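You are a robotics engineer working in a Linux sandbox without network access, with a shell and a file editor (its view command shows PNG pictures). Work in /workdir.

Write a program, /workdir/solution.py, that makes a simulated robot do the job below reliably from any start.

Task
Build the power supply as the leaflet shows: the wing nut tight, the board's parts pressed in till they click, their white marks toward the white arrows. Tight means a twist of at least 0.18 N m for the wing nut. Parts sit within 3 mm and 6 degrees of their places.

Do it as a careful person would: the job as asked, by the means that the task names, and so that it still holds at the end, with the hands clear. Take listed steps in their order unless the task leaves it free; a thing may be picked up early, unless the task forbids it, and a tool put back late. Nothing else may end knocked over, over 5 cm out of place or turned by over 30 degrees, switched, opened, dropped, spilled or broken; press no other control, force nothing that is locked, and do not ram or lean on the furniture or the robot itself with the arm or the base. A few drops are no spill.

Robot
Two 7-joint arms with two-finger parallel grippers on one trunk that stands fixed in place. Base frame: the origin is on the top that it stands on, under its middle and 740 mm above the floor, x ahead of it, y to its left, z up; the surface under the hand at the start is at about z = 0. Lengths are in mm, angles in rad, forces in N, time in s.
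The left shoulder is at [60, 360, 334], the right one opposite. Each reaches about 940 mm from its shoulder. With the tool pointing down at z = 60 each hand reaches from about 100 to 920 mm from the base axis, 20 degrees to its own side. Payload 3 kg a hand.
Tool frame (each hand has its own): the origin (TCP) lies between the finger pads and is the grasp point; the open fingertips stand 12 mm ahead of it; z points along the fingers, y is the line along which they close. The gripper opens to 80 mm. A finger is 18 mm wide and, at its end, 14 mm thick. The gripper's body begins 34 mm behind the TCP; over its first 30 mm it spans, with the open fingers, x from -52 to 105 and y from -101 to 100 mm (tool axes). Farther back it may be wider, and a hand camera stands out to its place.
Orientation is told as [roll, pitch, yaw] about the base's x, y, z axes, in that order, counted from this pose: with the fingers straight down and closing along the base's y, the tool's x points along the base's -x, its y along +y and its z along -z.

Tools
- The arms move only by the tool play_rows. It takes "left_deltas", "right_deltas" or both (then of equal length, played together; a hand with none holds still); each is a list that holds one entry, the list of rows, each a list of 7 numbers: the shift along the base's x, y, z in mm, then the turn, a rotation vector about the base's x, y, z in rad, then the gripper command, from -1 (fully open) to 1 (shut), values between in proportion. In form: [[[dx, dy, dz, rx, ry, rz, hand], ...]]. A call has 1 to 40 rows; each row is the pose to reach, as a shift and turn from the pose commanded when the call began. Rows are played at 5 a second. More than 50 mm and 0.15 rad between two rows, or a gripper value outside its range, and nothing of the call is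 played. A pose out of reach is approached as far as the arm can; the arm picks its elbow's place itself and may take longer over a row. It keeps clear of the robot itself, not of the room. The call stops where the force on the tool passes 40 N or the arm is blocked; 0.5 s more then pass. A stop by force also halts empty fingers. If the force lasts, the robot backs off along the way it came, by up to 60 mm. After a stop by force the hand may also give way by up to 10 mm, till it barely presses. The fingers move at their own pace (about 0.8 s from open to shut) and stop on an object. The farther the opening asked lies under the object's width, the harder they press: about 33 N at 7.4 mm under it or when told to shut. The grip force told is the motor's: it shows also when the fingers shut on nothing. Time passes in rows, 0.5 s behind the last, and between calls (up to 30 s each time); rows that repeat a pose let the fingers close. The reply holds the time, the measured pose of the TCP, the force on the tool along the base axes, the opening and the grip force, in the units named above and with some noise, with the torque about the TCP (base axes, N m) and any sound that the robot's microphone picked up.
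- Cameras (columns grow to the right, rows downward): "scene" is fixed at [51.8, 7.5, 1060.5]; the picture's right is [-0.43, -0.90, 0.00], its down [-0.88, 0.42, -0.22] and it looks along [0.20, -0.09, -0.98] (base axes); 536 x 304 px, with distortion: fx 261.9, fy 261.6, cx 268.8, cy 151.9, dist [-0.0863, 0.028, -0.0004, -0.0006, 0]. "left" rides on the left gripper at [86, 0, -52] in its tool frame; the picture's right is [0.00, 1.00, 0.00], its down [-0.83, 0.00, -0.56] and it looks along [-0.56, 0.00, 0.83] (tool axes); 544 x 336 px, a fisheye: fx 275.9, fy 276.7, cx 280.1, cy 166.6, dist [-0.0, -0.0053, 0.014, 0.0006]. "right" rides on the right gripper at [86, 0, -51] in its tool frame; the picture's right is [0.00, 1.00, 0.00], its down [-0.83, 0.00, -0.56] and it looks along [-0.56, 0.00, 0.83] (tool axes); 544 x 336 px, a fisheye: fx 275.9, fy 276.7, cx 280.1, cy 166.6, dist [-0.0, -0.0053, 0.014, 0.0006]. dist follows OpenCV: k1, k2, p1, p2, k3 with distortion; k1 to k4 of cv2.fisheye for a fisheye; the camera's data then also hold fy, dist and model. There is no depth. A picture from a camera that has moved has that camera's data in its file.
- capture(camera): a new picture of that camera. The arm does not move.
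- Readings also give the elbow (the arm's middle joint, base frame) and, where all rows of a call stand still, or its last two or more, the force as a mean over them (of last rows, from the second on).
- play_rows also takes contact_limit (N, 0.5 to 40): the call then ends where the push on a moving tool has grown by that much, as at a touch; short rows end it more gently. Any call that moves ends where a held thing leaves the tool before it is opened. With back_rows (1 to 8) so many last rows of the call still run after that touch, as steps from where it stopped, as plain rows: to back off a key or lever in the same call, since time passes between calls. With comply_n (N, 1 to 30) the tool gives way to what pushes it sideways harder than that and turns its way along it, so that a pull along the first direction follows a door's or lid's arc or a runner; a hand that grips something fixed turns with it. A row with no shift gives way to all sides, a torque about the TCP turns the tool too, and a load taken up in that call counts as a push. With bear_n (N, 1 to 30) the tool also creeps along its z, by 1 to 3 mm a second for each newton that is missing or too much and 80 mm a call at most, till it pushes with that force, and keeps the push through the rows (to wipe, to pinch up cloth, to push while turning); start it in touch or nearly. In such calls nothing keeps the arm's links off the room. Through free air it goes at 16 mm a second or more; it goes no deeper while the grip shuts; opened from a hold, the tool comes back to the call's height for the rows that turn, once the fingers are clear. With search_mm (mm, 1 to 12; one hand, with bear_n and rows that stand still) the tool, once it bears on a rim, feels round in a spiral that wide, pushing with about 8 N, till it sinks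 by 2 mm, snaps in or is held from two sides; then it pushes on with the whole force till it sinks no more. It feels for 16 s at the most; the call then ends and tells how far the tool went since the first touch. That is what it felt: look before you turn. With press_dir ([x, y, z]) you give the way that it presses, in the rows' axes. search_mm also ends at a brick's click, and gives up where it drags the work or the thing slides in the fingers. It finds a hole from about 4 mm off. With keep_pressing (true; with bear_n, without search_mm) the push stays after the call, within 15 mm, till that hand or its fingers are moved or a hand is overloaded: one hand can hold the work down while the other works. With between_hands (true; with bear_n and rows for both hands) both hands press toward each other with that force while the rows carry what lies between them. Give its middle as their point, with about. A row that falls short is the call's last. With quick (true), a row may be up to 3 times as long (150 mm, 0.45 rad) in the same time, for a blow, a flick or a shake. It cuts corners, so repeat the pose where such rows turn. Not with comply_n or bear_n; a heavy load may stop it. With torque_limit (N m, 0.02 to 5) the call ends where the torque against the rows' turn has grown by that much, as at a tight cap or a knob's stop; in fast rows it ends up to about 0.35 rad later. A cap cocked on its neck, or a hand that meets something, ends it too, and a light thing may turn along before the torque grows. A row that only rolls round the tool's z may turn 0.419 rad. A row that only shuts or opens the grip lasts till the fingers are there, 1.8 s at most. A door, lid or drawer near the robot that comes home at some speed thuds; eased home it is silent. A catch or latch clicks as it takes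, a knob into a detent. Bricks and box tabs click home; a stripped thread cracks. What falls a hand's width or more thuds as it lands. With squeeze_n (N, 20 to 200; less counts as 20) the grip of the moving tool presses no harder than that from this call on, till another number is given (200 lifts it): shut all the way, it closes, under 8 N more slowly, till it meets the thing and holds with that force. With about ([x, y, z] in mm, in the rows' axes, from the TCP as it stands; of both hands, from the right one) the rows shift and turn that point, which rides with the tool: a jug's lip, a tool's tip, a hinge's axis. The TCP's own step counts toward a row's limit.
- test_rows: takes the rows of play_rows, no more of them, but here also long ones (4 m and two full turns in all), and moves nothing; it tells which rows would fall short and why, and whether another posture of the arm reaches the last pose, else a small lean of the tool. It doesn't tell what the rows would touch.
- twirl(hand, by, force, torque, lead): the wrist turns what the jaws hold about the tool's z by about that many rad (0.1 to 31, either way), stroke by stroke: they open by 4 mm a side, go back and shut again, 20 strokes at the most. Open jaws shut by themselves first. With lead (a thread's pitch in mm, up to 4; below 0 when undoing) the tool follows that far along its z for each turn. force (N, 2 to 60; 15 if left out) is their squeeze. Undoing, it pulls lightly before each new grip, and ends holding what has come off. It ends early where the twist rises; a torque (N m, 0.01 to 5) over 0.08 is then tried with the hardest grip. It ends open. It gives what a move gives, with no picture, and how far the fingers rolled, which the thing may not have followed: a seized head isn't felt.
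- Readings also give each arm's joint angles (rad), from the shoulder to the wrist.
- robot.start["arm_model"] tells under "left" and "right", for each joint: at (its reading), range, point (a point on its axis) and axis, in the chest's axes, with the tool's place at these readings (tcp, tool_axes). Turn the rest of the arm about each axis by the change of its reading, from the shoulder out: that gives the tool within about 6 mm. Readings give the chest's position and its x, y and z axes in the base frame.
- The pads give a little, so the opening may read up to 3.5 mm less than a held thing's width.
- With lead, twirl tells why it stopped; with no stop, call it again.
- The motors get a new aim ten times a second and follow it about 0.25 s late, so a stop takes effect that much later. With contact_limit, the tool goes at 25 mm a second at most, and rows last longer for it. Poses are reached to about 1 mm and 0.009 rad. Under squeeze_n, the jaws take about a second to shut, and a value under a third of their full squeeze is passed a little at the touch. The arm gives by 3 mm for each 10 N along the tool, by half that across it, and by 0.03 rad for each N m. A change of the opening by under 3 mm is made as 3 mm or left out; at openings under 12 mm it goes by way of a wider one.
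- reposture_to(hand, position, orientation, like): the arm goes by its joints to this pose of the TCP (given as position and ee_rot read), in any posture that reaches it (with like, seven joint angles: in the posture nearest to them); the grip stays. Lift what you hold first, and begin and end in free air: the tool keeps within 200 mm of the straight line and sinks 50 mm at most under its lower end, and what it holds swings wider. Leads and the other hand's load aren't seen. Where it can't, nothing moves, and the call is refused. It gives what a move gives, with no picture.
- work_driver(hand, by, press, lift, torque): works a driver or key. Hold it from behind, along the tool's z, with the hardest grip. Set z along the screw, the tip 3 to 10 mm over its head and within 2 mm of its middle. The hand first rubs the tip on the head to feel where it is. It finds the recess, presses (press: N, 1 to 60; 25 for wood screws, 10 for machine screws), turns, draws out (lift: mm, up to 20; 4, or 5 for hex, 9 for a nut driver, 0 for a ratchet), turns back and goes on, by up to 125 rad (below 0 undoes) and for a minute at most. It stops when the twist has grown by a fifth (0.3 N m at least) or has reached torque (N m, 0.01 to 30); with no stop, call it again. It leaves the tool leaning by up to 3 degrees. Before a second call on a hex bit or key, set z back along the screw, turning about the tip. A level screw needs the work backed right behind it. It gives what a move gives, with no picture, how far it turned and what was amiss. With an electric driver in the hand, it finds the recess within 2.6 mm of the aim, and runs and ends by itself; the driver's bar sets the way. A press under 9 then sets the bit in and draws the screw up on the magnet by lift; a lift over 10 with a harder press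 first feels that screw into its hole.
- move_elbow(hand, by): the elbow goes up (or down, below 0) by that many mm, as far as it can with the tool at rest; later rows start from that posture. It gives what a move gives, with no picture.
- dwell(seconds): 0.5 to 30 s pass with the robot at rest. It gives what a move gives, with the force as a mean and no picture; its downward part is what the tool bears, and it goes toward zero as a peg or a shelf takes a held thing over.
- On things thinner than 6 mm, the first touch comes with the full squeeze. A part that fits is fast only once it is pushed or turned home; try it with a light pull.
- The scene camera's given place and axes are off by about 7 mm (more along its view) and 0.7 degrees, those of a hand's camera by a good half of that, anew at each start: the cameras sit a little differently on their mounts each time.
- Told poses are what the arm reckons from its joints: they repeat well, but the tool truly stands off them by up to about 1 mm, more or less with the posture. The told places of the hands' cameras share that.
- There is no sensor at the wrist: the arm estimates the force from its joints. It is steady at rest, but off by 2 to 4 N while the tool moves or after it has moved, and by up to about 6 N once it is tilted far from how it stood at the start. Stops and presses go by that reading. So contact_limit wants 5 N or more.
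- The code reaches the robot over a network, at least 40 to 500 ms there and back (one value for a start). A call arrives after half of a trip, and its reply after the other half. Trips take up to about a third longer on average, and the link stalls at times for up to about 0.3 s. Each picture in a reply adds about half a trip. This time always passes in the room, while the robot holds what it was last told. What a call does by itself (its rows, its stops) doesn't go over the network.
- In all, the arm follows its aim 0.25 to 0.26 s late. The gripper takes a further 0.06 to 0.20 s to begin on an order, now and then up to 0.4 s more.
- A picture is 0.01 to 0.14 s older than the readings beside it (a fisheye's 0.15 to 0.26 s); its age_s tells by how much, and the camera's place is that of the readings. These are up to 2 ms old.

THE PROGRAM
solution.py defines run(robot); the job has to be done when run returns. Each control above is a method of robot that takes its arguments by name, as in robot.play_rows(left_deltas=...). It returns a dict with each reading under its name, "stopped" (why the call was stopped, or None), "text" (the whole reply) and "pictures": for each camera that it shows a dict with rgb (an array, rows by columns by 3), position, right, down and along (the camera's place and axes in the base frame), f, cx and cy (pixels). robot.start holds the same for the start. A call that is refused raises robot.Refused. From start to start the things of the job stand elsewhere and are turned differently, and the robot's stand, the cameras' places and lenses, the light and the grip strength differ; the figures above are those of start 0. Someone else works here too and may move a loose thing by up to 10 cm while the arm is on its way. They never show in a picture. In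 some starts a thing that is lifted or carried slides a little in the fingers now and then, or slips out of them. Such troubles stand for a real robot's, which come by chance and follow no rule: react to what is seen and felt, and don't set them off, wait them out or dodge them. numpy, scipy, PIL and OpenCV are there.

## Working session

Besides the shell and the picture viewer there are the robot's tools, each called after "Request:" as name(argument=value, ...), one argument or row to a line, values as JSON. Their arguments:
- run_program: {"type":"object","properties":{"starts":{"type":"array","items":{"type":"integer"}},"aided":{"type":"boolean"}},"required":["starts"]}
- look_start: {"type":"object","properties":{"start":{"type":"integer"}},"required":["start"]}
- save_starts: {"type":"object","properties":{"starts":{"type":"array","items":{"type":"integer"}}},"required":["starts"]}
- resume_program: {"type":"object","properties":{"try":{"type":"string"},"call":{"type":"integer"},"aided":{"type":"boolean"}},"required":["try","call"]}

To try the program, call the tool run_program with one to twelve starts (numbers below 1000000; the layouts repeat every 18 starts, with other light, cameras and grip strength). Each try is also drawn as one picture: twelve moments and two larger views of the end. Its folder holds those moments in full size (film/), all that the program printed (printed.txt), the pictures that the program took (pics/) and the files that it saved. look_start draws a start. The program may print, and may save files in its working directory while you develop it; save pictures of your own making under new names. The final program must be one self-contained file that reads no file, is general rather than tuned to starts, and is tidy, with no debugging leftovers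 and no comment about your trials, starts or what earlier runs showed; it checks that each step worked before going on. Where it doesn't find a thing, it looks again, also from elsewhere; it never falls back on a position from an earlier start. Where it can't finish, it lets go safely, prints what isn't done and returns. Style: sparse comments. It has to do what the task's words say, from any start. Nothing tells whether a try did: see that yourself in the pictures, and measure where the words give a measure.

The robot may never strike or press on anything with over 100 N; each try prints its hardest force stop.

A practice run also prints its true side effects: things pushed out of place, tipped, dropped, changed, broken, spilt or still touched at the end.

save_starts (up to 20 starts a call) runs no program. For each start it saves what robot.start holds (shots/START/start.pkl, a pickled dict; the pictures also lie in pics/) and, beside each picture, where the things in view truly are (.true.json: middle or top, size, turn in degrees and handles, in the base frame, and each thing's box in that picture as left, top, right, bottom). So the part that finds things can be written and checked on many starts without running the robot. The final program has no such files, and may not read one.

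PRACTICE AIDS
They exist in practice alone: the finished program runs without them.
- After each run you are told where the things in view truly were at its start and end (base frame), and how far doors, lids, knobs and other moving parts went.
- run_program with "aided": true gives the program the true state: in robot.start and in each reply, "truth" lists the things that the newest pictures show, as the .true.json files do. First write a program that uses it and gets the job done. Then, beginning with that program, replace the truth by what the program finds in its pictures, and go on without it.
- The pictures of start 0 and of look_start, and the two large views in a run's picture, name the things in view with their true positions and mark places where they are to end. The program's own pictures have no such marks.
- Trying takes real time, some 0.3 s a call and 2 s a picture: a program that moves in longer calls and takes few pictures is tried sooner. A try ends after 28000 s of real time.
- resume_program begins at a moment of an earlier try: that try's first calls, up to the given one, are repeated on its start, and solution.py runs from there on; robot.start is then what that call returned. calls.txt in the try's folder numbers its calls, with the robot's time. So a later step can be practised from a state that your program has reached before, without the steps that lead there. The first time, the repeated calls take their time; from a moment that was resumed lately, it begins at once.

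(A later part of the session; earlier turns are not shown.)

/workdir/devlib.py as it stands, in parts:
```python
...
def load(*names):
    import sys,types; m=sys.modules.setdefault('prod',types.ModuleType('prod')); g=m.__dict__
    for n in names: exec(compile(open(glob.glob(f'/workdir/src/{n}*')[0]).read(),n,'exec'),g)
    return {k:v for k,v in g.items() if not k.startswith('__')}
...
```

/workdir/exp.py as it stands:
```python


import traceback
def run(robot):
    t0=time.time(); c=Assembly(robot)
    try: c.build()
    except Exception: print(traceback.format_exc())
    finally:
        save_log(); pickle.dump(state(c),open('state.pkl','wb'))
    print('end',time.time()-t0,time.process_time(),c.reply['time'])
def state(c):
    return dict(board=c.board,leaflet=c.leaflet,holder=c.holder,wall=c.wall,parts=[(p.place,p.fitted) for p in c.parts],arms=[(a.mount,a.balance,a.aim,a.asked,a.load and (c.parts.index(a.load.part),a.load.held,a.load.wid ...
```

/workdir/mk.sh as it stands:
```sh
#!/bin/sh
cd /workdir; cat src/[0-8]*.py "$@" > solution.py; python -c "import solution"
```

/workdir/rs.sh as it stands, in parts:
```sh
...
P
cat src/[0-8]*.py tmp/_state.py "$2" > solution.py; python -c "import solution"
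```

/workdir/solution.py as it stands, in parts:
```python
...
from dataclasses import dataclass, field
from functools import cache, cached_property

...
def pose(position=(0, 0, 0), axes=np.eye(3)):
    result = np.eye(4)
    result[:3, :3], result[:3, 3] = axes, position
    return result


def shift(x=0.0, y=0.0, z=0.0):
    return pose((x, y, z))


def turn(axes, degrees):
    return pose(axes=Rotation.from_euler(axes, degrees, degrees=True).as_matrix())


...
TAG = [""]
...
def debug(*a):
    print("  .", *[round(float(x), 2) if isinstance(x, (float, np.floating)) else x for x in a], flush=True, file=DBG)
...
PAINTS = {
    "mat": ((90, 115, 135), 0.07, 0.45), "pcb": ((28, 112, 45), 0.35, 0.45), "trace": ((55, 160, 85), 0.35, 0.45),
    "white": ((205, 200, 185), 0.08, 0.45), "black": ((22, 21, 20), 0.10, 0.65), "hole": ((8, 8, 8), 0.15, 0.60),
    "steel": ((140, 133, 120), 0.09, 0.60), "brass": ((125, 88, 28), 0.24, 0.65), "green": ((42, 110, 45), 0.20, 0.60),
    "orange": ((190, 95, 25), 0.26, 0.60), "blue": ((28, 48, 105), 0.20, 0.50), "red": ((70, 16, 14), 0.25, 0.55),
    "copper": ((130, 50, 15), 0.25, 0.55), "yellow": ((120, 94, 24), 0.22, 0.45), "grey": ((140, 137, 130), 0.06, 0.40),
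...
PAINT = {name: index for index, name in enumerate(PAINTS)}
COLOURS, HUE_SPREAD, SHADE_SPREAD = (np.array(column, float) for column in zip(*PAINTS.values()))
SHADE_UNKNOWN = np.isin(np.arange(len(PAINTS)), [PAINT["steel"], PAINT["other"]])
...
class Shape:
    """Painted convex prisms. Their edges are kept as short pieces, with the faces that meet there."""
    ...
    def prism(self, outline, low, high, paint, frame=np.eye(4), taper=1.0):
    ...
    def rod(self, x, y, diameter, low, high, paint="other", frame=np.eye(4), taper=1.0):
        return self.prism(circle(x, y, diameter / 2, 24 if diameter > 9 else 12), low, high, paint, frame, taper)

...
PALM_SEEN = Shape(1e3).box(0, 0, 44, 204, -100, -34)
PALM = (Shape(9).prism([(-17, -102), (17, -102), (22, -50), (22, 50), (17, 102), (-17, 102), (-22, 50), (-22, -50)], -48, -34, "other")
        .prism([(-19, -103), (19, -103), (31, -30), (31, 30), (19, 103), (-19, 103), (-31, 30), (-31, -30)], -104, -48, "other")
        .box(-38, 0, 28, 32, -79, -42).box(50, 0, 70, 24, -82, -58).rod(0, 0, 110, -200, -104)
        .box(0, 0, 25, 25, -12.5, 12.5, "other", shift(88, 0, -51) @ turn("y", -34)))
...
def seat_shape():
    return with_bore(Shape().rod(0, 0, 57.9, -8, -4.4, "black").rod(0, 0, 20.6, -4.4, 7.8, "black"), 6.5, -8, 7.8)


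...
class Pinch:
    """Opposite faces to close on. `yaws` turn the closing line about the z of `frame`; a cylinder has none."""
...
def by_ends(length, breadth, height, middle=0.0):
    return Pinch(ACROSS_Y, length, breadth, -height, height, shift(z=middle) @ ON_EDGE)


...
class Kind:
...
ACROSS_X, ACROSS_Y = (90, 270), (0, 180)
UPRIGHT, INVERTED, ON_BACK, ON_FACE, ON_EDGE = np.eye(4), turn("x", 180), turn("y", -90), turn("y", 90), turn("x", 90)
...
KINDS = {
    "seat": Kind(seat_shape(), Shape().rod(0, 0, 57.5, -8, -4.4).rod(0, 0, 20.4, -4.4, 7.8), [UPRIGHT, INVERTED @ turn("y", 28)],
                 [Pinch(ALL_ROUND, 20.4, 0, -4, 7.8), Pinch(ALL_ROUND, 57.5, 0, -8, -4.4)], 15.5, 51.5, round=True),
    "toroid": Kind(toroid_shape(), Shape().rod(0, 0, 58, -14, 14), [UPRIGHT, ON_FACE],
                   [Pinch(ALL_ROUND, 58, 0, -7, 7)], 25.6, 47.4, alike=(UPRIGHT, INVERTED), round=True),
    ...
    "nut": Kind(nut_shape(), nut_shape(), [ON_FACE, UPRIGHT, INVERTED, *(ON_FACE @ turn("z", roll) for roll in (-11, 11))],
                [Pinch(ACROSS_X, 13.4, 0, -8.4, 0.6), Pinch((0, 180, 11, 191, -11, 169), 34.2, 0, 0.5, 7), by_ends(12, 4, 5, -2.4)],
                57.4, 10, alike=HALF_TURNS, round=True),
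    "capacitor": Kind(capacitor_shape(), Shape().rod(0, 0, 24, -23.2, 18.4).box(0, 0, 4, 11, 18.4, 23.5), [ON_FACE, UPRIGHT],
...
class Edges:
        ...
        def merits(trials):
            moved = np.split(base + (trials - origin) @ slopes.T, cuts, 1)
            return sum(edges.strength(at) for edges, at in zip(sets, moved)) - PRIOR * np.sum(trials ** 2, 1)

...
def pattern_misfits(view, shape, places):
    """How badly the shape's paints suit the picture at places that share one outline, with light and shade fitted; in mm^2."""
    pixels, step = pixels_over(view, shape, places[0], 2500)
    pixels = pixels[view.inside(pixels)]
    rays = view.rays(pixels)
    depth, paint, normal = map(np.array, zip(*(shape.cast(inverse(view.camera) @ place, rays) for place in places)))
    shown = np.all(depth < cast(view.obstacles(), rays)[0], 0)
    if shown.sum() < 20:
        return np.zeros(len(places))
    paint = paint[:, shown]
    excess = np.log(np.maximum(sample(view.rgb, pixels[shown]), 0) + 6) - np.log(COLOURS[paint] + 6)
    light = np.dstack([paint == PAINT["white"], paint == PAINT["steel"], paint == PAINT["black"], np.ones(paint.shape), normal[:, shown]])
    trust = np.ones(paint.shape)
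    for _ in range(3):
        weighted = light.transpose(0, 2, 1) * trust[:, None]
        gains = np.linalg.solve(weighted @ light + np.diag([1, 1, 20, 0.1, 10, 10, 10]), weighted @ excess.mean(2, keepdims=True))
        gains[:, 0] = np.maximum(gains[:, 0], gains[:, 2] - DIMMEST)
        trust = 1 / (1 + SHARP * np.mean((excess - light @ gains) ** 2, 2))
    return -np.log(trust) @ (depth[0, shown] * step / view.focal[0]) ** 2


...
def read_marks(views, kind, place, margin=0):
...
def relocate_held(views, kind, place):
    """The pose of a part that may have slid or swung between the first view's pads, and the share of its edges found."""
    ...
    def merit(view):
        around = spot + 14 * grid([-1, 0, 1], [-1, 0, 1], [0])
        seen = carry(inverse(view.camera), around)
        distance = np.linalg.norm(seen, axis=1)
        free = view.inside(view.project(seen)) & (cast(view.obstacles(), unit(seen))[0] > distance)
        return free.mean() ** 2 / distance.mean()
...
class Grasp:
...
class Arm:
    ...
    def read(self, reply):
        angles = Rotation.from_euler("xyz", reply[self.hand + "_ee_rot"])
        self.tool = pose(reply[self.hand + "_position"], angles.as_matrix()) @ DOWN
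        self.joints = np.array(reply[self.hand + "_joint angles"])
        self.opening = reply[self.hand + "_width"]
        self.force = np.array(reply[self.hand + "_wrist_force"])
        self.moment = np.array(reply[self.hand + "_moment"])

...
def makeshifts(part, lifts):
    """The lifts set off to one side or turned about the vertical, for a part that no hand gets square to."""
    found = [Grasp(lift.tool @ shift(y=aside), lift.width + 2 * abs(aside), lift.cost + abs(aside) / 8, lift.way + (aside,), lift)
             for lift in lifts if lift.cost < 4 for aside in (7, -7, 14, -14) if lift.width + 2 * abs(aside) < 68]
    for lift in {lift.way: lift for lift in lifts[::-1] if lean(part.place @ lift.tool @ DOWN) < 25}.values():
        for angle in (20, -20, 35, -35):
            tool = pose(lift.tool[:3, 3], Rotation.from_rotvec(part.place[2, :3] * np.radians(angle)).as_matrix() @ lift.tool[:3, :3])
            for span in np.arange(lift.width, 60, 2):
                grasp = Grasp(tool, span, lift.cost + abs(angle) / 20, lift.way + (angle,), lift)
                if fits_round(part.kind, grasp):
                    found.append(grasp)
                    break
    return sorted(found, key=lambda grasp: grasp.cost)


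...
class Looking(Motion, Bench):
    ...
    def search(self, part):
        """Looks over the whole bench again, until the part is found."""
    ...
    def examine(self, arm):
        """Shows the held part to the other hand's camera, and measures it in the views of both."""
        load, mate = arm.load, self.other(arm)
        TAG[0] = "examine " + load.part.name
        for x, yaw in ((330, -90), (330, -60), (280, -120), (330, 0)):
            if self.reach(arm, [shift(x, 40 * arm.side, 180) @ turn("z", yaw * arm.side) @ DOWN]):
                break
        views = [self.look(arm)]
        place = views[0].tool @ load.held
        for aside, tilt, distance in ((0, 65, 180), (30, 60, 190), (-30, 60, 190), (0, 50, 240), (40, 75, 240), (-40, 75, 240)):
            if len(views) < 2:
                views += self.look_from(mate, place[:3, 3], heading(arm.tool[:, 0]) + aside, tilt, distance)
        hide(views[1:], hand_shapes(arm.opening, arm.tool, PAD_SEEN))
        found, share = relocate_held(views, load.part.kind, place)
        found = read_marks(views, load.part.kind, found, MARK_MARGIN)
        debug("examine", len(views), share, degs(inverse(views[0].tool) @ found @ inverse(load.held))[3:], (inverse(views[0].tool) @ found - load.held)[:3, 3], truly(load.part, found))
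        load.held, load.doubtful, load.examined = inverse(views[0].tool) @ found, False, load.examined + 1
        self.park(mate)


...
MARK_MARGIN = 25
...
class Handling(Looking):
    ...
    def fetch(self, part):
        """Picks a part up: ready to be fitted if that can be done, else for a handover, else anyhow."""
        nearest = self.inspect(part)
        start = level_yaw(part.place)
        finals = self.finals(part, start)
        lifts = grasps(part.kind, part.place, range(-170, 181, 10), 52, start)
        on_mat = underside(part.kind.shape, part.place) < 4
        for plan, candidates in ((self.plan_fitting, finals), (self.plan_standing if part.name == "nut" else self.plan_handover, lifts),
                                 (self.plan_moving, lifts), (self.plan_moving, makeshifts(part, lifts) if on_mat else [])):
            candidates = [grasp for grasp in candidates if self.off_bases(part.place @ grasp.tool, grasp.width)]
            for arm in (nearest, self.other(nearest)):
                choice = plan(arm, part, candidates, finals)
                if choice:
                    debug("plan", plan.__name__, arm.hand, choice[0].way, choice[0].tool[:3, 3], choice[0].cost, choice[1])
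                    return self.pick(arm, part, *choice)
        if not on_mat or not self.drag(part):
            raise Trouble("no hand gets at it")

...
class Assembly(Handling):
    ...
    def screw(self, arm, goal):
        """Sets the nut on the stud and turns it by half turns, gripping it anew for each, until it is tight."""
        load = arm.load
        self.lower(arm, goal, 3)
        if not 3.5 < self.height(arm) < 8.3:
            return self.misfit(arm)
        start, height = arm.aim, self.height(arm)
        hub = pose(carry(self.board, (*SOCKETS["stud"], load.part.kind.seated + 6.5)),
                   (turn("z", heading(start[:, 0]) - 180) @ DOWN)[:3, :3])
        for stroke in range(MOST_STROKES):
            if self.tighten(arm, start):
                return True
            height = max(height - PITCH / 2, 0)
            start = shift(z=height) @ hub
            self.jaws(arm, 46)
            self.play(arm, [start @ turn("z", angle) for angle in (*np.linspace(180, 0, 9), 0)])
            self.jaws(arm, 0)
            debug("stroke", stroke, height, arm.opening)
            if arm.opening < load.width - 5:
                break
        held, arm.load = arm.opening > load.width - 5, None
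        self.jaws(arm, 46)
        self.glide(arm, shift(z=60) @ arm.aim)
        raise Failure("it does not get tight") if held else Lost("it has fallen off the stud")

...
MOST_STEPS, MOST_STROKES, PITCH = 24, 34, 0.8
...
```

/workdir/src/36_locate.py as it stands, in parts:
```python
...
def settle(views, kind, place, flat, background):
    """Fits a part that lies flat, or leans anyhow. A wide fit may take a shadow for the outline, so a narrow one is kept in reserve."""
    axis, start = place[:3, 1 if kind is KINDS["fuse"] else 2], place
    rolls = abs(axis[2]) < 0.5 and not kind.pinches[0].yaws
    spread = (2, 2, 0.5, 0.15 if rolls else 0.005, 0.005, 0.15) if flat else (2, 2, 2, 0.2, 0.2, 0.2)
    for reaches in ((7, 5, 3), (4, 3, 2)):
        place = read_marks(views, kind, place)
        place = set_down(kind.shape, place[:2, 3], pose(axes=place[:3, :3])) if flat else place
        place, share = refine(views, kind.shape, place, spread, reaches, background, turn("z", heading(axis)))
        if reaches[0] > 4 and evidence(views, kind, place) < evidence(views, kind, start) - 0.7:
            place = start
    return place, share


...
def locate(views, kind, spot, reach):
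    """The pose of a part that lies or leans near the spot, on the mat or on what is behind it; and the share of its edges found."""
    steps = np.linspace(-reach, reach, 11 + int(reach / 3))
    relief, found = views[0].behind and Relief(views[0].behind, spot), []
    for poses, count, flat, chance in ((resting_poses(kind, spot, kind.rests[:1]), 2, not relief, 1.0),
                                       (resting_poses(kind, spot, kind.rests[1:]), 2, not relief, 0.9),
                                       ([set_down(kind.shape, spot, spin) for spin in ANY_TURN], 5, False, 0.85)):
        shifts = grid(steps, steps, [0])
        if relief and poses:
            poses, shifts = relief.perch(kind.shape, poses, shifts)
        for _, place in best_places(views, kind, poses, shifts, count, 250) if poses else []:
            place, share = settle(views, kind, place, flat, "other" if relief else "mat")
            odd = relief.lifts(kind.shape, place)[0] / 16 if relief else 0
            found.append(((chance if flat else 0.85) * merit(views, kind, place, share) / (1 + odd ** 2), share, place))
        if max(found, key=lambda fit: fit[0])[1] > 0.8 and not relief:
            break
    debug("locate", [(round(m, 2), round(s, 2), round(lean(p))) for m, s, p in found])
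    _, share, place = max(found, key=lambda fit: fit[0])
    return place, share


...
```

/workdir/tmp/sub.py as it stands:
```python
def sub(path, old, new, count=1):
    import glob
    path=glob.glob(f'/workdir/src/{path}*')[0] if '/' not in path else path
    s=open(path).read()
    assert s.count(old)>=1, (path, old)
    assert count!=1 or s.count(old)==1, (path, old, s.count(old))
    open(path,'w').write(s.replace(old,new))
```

```bash
cd /workdir && cat > fin.py <<'E'
"""builds the final solution.py from src without the debugging lines"""
import glob,re,ast,sys
text=''.join(open(f).read() for f in sorted(glob.glob('src/[0-8]*.py')) if '15_' not in f)
lines=[l for l in text.split('\n') if not re.search(r'\bdebug\(|\brecord\(|TAG\[0\]',l)]
text=re.sub(r'\n{4,}','\n\n\n','\n'.join(lines)).rstrip('\n')+'\n'
out=sys.argv[1] if len(sys.argv)>1 else 'solution.py'
open(out,'w').write(text)
tree=ast.parse(text); words=re.findall(r'\w+',text)
import collections; n=collections.Counter(words)
defs=[x.name for x in ast.walk(tree) if isinstance(x,(ast.FunctionDef,ast.ClassDef))]+[x.id for x in ast.walk(tree) if isinstance(x,ast.Name) and isinstance(x.ctx,ast.Store)]+[x.attr for x in ast.walk(tree) if isinstance(x,ast.Attribute) and isinstance(x.ctx,ast.Store)]
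print('lines',text.count('\n'),'unused',sorted({d for d in defs if n[d]<2 and d!='run'}),'long',[(i+1,len(l)) for i,l in enumerate(text.split('\n')) if len(l)>130])
for f in ast.walk(tree):
    if isinstance(f,ast.FunctionDef):
        st={x.id for x in ast.walk(f) if isinstance(x,ast.Name) and isinstance(x.ctx,ast.Store)}|{a.arg for a in f.args.args}; ld={x.id for x in ast.walk(f) if isinstance(x,ast.Name) and isinstance(x.ctx,ast.Load)}
        if st-ld-{'_','self'}: print(f.name,st-ld-{'_','self'})
E
python fin.py tmp/final.py; cat src/34_calib.py src/38_survey.py
```

```text
lines 2498 unused ['HUE_SPREAD', 'SHADE_SPREAD', 'stroke'] long [(208, 135), (391, 132), (697, 138), (826, 136), (869, 132), (1630, 134), (2028, 136)]
odds_table {'row'}
examine {'share'}
plan_fitting {'finals'}
plan_standing {'finals'}
plan_moving {'finals'}
screw {'stroke'}


def untwist(frame):
    return np.r_[frame[:3, 3], Rotation.from_matrix(frame[:3, :3]).as_rotvec()]


def sight_board(view, place, reaches=(12, 8, 5, 3, 2), spread=(5, 5, 5, 0.02, 0.02, 0.02)):
    """The board's pose in the camera's frame, and the share of its edges that were found."""
    seen = inverse(view.camera) @ place
    ahead = shift(z=abs(seen[:3, 2] @ seen[:3, 3] / seen[2, 2]))
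    numbers, share = fit_edges([view], BOARD, lambda n, _: ahead @ twist(n) @ inverse(ahead) @ seen, spread, reaches)
    return ahead @ twist(numbers) @ inverse(ahead) @ seen, share


def solve_mount(sightings, board):
    """The camera's pose on the hand and the board's place, from (tool pose, board in the camera) pairs."""
    middle = shift(0, -45, PCB_TOP)

    def unpack(numbers):
        return TOLD_MOUNT @ twist(numbers[:6]), board @ twist(np.r_[numbers[6:9], 0, 0, numbers[9]])

    def misfit(numbers):
        mount, place = unpack(numbers)
        errors = [untwist(inverse(place @ middle) @ tool @ mount @ seen @ middle) / np.repeat([0.5, 0.0025], 3)
                  for tool, seen in sightings]
        return np.r_[np.ravel(errors), numbers / [4, 4, 5, 0.01, 0.01, 0.01, 30, 30, 0.6, 0.2]]

    return unpack(least_squares(misfit, np.zeros(10), x_scale="jac").x)


def fit_mount(views, board):
    """The same from the views of one hand. Views that fit badly are left out until the others have helped them."""
    for least in (0.9, 0.8, 0.8):
        found = [(view.tool, *sight_board(view, board)) for view in views]
        best = max(share for _, _, share in found)
        sightings = [(tool, seen) for tool, seen, share in found if share > max(least * best, 0.45)]
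        debug("mount", [round(share, 2) for _, _, share in found])
        if sightings:
            mount, board = solve_mount(sightings, board)
            for view in views:
                view.mount = mount
    return len(sightings), board

# ---------------------------------------------------------------- finding things on the bench

CELL = 3.0
BENCH_X, BENCH_Y = np.arange(0, 720, CELL), np.arange(-690, 690, CELL)


def white_balance(views):
    """The gains that give the mat, which fills most of the bench, its usual colour."""
    points, colours = grid(np.arange(120, 520, 8.0), np.arange(-520, 520, 8.0), [0]), []
    for view in views:
        pixels = view.pixels(points)
        near = np.linalg.norm(points[:, :2] - view.camera[:2, 3], axis=1) < 330
        colours.append(sample(view.rgb, pixels[near & view.inside(pixels)]))
    colours = np.vstack(colours)
    blueness = colours[:, 2] / (colours[:, 0] + colours[:, 1] + 12)
    return COLOURS[PAINT["mat"]] / np.median(colours[blueness > np.quantile(blueness, 0.4)], 0)


def bench_map(views, layer, height):
    """The mean of what the views show at that height over the bench, the nearer ones counting more."""
    points = grid(BENCH_X, BENCH_Y, [height])
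    total, weights = np.zeros((2, len(points)))
    for view in views:
        sight = points - view.camera[:3, 3]
        pixels = view.pixels(points).astype(np.float32).reshape(len(BENCH_Y), -1, 2)
        value, free = (cv2.remap(image.astype(np.float32), pixels, None, cv2.INTER_LINEAR).ravel()
                       for image in (layer(view), view.free_pixels(view.obstacles())))
        weight = (free > 0.99) * (400 / np.linalg.norm(sight, axis=1)) ** 4
        total, weights = total + weight * value, weights + weight
    return (total / (weights + 0.02)).reshape(len(BENCH_Y), -1)


def patches(marked, least):
    """The bench points of each connected patch of at least that area, the largest first."""
    labels, count = ndimage.label(marked, np.ones((3, 3)))
    found = [np.argwhere(labels == k + 1) for k in range(count)]
    found = [np.c_[BENCH_X[cells[:, 1]], BENCH_Y[cells[:, 0]]] for cells in found if len(cells) * CELL ** 2 >= least]
    return sorted(found, key=len, reverse=True)


def off_mat(view):
    """The pixels that differ from the mat around them."""
    strange = np.dstack(log_colour(cv2.GaussianBlur(view.rgb, (0, 0), 0.7))) - log_colour(COLOURS[PAINT["mat"]])
    strange = (strange / (0.8, 0.15, 0.15)).astype(np.float32)
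    matlike = np.exp(-0.5 * np.sum(strange ** 2, 2, keepdims=True))
    around = cv2.GaussianBlur(np.dstack([matlike * strange, matlike]), (0, 0), 18)
    return np.sum((strange - around[..., :3] / (around[..., 3:] + 0.12)) ** 2, 2) > 1


def filled_map(views, height):
    """Where something stands on the mat."""
    bare = patches(bench_map(views, lambda view: ~off_mat(view), height) > 0.7, 0)[0]
    inside = np.zeros((len(BENCH_Y), len(BENCH_X)), np.uint8)
    cv2.fillConvexPoly(inside, cv2.convexHull(np.rint((bare - (BENCH_X[0], BENCH_Y[0])) / CELL).astype(np.int32)), 1)
    return bench_map(views, off_mat, height) * cv2.erode(inside, np.ones((5, 5)))


def match(layers, yaws):
    """The pose at which weighted rectangles (x, y, dx, dy, weight) collect the most from their maps."""
    offsets = grid(*[np.arange(-85, 86) * CELL] * 2)
    found = []
    for yaw in yaws:
        local, total = offsets @ turn("z", yaw)[:2, :2], 0
        for image, rectangles in layers:
            kernel = sum(weight * np.all(np.abs(local - (x, y)) < (dx / 2, dy / 2), 1) for x, y, dx, dy, weight in rectangles)
            total = total + cv2.filter2D(image, -1, kernel.reshape(171, 171) * 1.0, borderType=cv2.BORDER_CONSTANT)
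        row, column = np.unravel_index(total.argmax(), total.shape)
        found.append((total.max() * CELL ** 2, BENCH_X[column], BENCH_Y[row], yaw))
    score, x, y, yaw = max(found)
    return score, shift(x, y) @ turn("z", yaw)


def find_board(views):
    filled = filled_map(views, 7)
    green = bench_map(views, lambda view: view.odds[PAINT["pcb"]] > 0.5, PCB_TOP)
    score, place = match([(filled, [(0, 0, 150, 320, 2), (0, 0, 190, 360, -1)]),
                          (green, [(0, -47, 136, 214, 2), (0, 0, 150, 320, -1)])], range(-180, 180, 4))
    debug("board", score)
    if score < 30000:
        return None
    place = refine(best_views(views, place[:3, 3], 3), BOARD, place, (6, 6, 3, 0.005, 0.005, 0.04), (8, 5, 3))[0]
    return shift(*place[:2, 3]) @ turn("z", heading(place[:, 0]))


def find_leaflet(views):
    score, place = match([(bench_map(views, off_mat, 0), [(60, 0, 120, 420, 1), (-10, 0, 20, 420, -4),
                                                         (15, 225, 30, 30, -3), (15, -225, 30, 30, -3)])], range(-30, 31))
    debug("leaflet", score)
    return place if score > 15000 else None


def find_holder(views):
    filled = filled_map(views, 7)
    score, place = match([(filled, [(0, 0, 52, 230, 2), (0, 0, 90, 268, -1)])], range(-90, 90, 2))
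    debug("holder", score)
    if score < 4000:
        return None
    views = best_views(views, place[:3, 3], 3)
    place = max((place @ turned for turned in HALF_TURNS),
                key=lambda each: sum(colour_scores(view, HOLDER, [each], samples=2500)[0, 0] for view in views))
    return refine(views, HOLDER, place, (4, 4, 0.5, 0.002, 0.002, 0.03))[0]


def resting_poses(kind, spot, rests):
    """The poses in which a part can lie at a spot."""
    poses = []
    for rest in rests:
        level = abs(rest[2, 2]) > 0.99
        yaws = [0] if level and (kind.round or len(kind.spins) > 4) else range(0, 360, 15)
        spins = [0] if level else kind.spins[::max(len(kind.spins) // 4, 1)]
        poses += [set_down(kind.shape, spot, turn("z", yaw) @ rest @ turn("z", spin)) for yaw in yaws for spin in spins]
    return poses


def overlap(kind, place, spot):
    """The share that a patch and the part's footprint have in common."""
    def covered(points):
        return np.min([kind.bulk.distance(place, np.c_[points, np.full(len(points), z)]) for z in (3, 8)], 0) < 2.5

    common = covered(spot).sum()
    return common / (len(spot) + covered(place[:2, 3] + CELL * grid(*[np.arange(-14, 15)] * 2)).sum() - common)


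def find_parts(views, kinds, doubtful):
    """A pose or None for each of the kinds, from the patches on the mat that nothing known explains.

    With `doubtful`, unusual poses and poor matches count too."""
    spots = [spot for spot in patches(filled_map(views, 6) > 0.6, 90) if len(spot) * CELL ** 2 < 9000][:24]
    scores, places = np.zeros((len(kinds), len(spots))), {}
    for column, spot in enumerate(spots):
        near = best_views(views, np.r_[spot.mean(0), 8], 2)
        reach = max(7, np.ptp(spot, axis=0).max() / 4)
        shifts = grid(*[np.linspace(-reach, reach, 9)] * 2, [0])
        for row, kind in enumerate(kinds):
            if (id(kind), column) not in places:
                poses = resting_poses(kind, spot.mean(0), kind.rests if doubtful else kind.rests[:1])
                score, place = best_places(near, kind, poses, shifts, 1, 200)[0]
                score *= overlap(kind, place, spot) ** 2
                if score > 30:
                    score *= refine(near, kind.shape, place, (2, 2, 1, 0.03, 0.03, 0.15), (3, 2, 1))[1]
                places[id(kind), column] = score, place
            scores[row, column] = max(places[id(kind), column][0], 0)
    found = [None] * len(kinds)
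    for row, column in zip(*linear_sum_assignment(np.sqrt(scores), maximize=True)):
        debug(row, spots[column].mean(0), scores[row, column], np.sort(scores[row])[-2:], np.sort(scores[:, column])[-2:])
        if scores[row, column] > (3 if doubtful else 30):
            found[row] = places[id(kinds[row]), column][1]
    return found


def changed_pixels(view, earlier, moved):
    """The pixels that differ from an earlier view from about the same place, soft shadows aside.

    `moved` takes the board from where it is to where it was."""
    def features(rgb):
        shade, warm, cool = log_colour(cv2.GaussianBlur(rgb, (0, 0), 0.8) + 6)
        return np.dstack([(shade - cv2.GaussianBlur(shade, (0, 0), 10)) / 0.3, warm / 0.15, cool / 0.15])

    height, width = view.rgb.shape[:2]
    rays = view.rays(grid(np.arange(width), np.arange(height))) @ view.camera[:3, :3].T
    points = view.camera[:3, 3] + rays * (PCB_TOP - view.camera[2, 3]) / np.minimum(rays[:, 2:], -0.1)
    before = features(sample(earlier.rgb, earlier.pixels(carry(moved, points)).reshape(height, width, 2)))
    now = features(view.rgb)
    return np.min([np.sum((now - np.roll(before, step, (0, 1))) ** 2, 2) for step in grid([-1, 0, 1], [-1, 0, 1])], 0) > 1


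def new_spots(views, earlier, board, earlier_board, count):
    """The places where most has changed since the earlier views, the clearest first. Those near the board count more."""
    twins = {view: old for view in views for old in earlier
             if old.hand == view.hand and max(gap(old.camera, view.camera)) < 10}
    masks = {view: changed_pixels(view, old, earlier_board @ inverse(board)) for view, old in twins.items()}
    heights, spots = (8, 18, 28, 38, 50), []
    maps = [bench_map(masks, masks.get, height) for height in heights]
    maps = np.array([cv2.GaussianBlur(each, (0, 0), 8 / CELL) - cv2.GaussianBlur(each, (0, 0), 40 / CELL) for each in maps])
    maps *= 0.5 ** (BOARD_BULK.distance(board, grid(BENCH_X, BENCH_Y, [5])).reshape(maps.shape[1:]).clip(0) / 200)
    while len(spots) < count and maps.max() > 0.08:
        level, row, column = np.unravel_index(maps.argmax(), maps.shape)
        spots.append(np.array([BENCH_X[column], BENCH_Y[row], heights[level]]))
        debug("new spot", spots[-1], maps.max())
        maps[:, np.hypot(*np.meshgrid(BENCH_X - BENCH_X[column], BENCH_Y - BENCH_Y[row])) < 40] = 0
    return spots


def best_views(views, spot, count):
    """The views that show the spot unhidden and largest."""
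    def merit(view):
        around = spot + 14 * grid([-1, 0, 1], [-1, 0, 1], [0])
        seen = carry(inverse(view.camera), around)
        distance = np.linalg.norm(seen, axis=1)
        free = view.inside(view.project(seen)) & (cast(view.obstacles(), unit(seen))[0] > distance)
        return free.mean() ** 2 / distance.mean()
    merits = [merit(view) for view in views]
    return [views[k] for k in np.argsort(merits)[::-1][:count] if merits[k] >= 0.35 * max(merits)]
```

```bash
cd /workdir && cat tmp/d1.txt tmp/d2.txt | cut -c1-420
```

```text
8 seat vl2 movR14 K104 lay0 vr2 fitR 14s | toro vl2 hanL 26s | nut vl2 staL lay15 vl2 fitR 10s | capa vr2 dragl[-13.  48.]28/30 vr2 movR lay0 vr2 fitR 18s | fuse vr2 movR lay12 vr2 hanR 12s | rela vr2 hanR short:pick209 13s | plug vr2 hanR short:pick209 8s
14 nut vl2 staL lay21 vl2 fitR 9s
3 seat vl2 fitR K104 7s | nut vl2 staL lay15 vl2 fitL 5s | capa vr2 movR lay0 vr2 fitR 11s | sink vr2 movR lay0 vr2 hanR 16s
0 disc vl2 fitL short:pick209 4s | nut vl2 staR lay15 vl2 fitL 5s | capa vr2 movR lay0 vl2 hanL 15s | capa vr2 movR lay0 vl2 hanL 15s | rela vr2 hanR short:pick209 3s
1 nut vl2 staL lay18 vl2 fitL 5s | plug vr2 movR lay0 vr2 hanR 13s
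4 nut vr2 staR lay18 vl2 fitL 6s | rela vr2 movR lay0 vr2 hanR 11s
5 nut vl2 staL lay18 vl2 fitL 5s
6 nut vl2 staL lay15 vl2 fitL 5s | capa vr2 hanR hid-0.9 7s | sink vr2 hanR short:pick209 6s
7 nut vl2 movL lay0 vl2 staL lay15 vl2 fitL 9s
2 nut vr2 staR lay18 vl2 fitL 8s | capa vr2 hanL K104 14s | fuse vr2 movR-7 lay3 vl2 movL lay21 vl2 fitL 20s
9 nut vl2 staL lay18 vl2 fitL 6s | capa vr2 movR lay0 vl2 hanL 16s | capa vl2 movL K104 lay0 vl2 hanL 13s | sink vr2 hanR short:pick209 11s | knob vr2 movR lay12 vr2 hanR 14s | plug vr2 movR lay0 vl2 hanR 15s
10 nut vl2 staL lay15 vl2 fitL 7s
11 nut vl2 staL lay15 vl2 fitR 8s | capa vr2 hanR short:pick209 5s | plug vr2 movR lay0 vr2 hanR 12s
12 nut vl2 staR lay15 vr2 fitR 8s | fuse vr2 movR lay0 vr2 fitR 8s | rela vl2 movL lay0 vl2 hanL 15s | plug vr2 movR lay0 vr2 hanR 13s
13 nut vl2 staL lay15 vl2 fitL 5s
15 nut vl2 staL lay15 vl2 fitL 6s
16 nut vl2 movL lay0 vl2 staL lay15 vl2 fitL 9s | rela vr2 movR lay0 vr2 hanR 15s | plug vr2 movR lay0 vr2 hanR 13s
17 nut vl2 staL lay27 vl2 fitL 5s | capa vr2 movR lay0 vl2 hanL 16s | card vr2 fitR short:pick209 3s | knob vr2 movR lay12 vl2 hanL 16s
```

```bash
cd /workdir && python - <<'E'
exec(open('tmp/sub.py').read())
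sub('20','COLOURS, HUE_SPREAD, SHADE_SPREAD = (np.array(column, float) for column in zip(*PAINTS.values()))','COLOURS = np.array([colour for colour, _, _ in PAINTS.values()], float)')
sub('38','''    def merit(view):
        around''','''    def worth(view):
        around''')
sub('38','''    merits = [merit(view) for view in views]
    return [views[k] for k in np.argsort(merits)[::-1][:count] if merits[k] >= 0.35 * max(merits)]''','''
    worths = [worth(view) for view in views]
    return [views[k] for k in np.argsort(worths)[::-1][:count] if worths[k] >= 0.35 * max(worths)]''')
sub('80','for stroke in range(MOST_STROKES)','for _ in range(MOST_STROKES)')
sub('80','debug("stroke", stroke,','debug("stroke",')
sub('25','''PALM = (Shape(9).prism([(-17, -102), (17, -102), (22, -50), (22, 50), (17, 102), (-17, 102), (-22, 50), (-22, -50)], -48, -34, "other")
        .prism([(-19, -103), (19, -103), (31, -30), (31, 30), (19, 103), (-19, 103), (-31, 30), (-31, -30)], -104, -48, "other")
''','''OCTAGON = np.array([(1, -1), (1, -1), (1, 1), (1, 1), (-1, 1), (-1, 1), (-1, -1), (-1, -1)])
PALM = (Shape(9).prism(OCTAGON * np.array([(17, 102), (22, 50), (22, 50), (17, 102)] * 2), -48, -34, "other")
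        .prism(OCTAGON * np.array([(19, 103), (31, 30), (31, 30), (19, 103)] * 2), -104, -48, "other")
''')
sub('27','''    "seat": Kind(seat_shape(), Shape().rod(0, 0, 57.5, -8, -4.4).rod(0, 0, 20.4, -4.4, 7.8), [UPRIGHT, INVERTED @ turn("y", 28)],
''','''    "seat": Kind(seat_shape(), Shape().rod(0, 0, 57.5, -8, -4.4).rod(0, 0, 20.4, -4.4, 7.8),
                 [UPRIGHT, INVERTED @ turn("y", 28)],
''')
sub('27','''                [Pinch(ACROSS_X, 13.4, 0, -8.4, 0.6), Pinch((0, 180, 11, 191, -11, 169), 34.2, 0, 0.5, 7), by_ends(12, 4, 5, -2.4)],
                57.4, 10,''','''                [Pinch(ACROSS_X, 13.4, 0, -8.4, 0.6), Pinch((0, 180, 11, 191, -11, 169), 34.2, 0, 0.5, 7),
                 by_ends(12, 4, 5, -2.4)], 57.4, 10,''')
sub('32','''    light = np.dstack([paint == PAINT["white"], paint == PAINT["steel"], paint == PAINT["black"], np.ones(paint.shape), normal[:, shown]])
    trust = np.ones(paint.shape)
''','''    trust = np.ones(paint.shape)
    light = np.dstack([paint == PAINT[name] for name in ("white", "steel", "black")] + [trust, normal[:, shown]])
''')
sub('36','''    """Fits a part that lies flat, or leans anyhow. A wide fit may take a shadow for the outline, so a narrow one is kept in reserve."""''','''    """Fits a part that lies flat, or leans anyhow. A wide fit that has followed a shadow is set aside."""''')
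sub('36','''    """The pose of a part that lies or leans near the spot, on the mat or on what is behind it; and the share of its edges found."""''','''    """The pose of a part that lies or leans near the spot, on the mat or on other things; and the share of its edges found."""''')
sub('60','''    found = [Grasp(lift.tool @ shift(y=aside), lift.width + 2 * abs(aside), lift.cost + abs(aside) / 8, lift.way + (aside,), lift)
             for lift''','''    found = [Grasp(lift.tool @ shift(y=aside), lift.width + 2 * abs(aside), lift.cost + abs(aside) / 8,
                   lift.way + (aside,), lift)
             for lift''')
sub('60','''            tool = pose(lift.tool[:3, 3], Rotation.from_rotvec(part.place[2, :3] * np.radians(angle)).as_matrix() @ lift.tool[:3, :3])
''','''            turning = Rotation.from_rotvec(part.place[2, :3] * np.radians(angle)).as_matrix()
            tool = pose(lift.tool[:3, 3], turning @ lift.tool[:3, :3])
''')
sub('75','''        for plan, candidates in ((self.plan_fitting, finals), (self.plan_standing if part.name == "nut" else self.plan_handover, lifts),
                                 (self.plan_moving, lifts), (self.plan_moving, makeshifts(part, lifts) if on_mat else [])):
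''','''        turning = self.plan_standing if part.name == "nut" else partial(self.plan_handover, finals=finals)
        for plan, candidates in ((self.plan_fitting, finals), (turning, lifts), (self.plan_moving, lifts),
                                 (self.plan_moving, makeshifts(part, lifts) if on_mat else [])):
''')
sub('75','plan(arm, part, candidates, finals)','plan(arm, part, candidates)')
sub('75','debug("plan", plan.__name__,','debug("plan", getattr(plan, "__name__", "plan_handover"),')
for n in ('fitting','standing','moving'): sub('75',f'def plan_{n}(self, arm, part, lifts, finals)',f'def plan_{n}(self, arm, part, lifts)')
sub('10','import cache, cached_property','import cache, cached_property, partial')
sub('70','''        found, share = relocate_held(views, load.part.kind, place)
        found = read_marks(views, load.part.kind, found, MARK_MARGIN)
        debug("examine", len(views), share,''','''        found = read_marks(views, load.part.kind, relocate_held(views, load.part.kind, place)[0], MARK_MARGIN)
        debug("examine", len(views),''')
E
python fin.py tmp/final.py; OMP_NUM_THREADS=1 python tmp/dry.py "[5]" "capacitor,nut"; python -c "
from devlib import *
print(PALM.corners[:16,:2].tolist())"; ./mk.sh exp.py; rm -rf old/src10; cp -r src old/src10
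```

```text
lines 2503 unused [] long []
odds_table {'row'}
5 nut vl2 staL lay18 vl2 fitL 5s | capa vr2 hanR 6s | capa vr2 hanR 10s
[[17.0, -102.0], [22.0, -50.0], [22.0, 50.0], [17.0, 102.0], [-17.0, 102.0], [-22.0, 50.0], [-22.0, -50.0], [-17.0, -102.0], [17.0, -102.0], [22.0, -50.0], [22.0, 50.0], [17.0, 102.0], [-17.0, 102.0], [-22.0, 50.0], [-22.0, -50.0], [-17.0, -102.0]]
```

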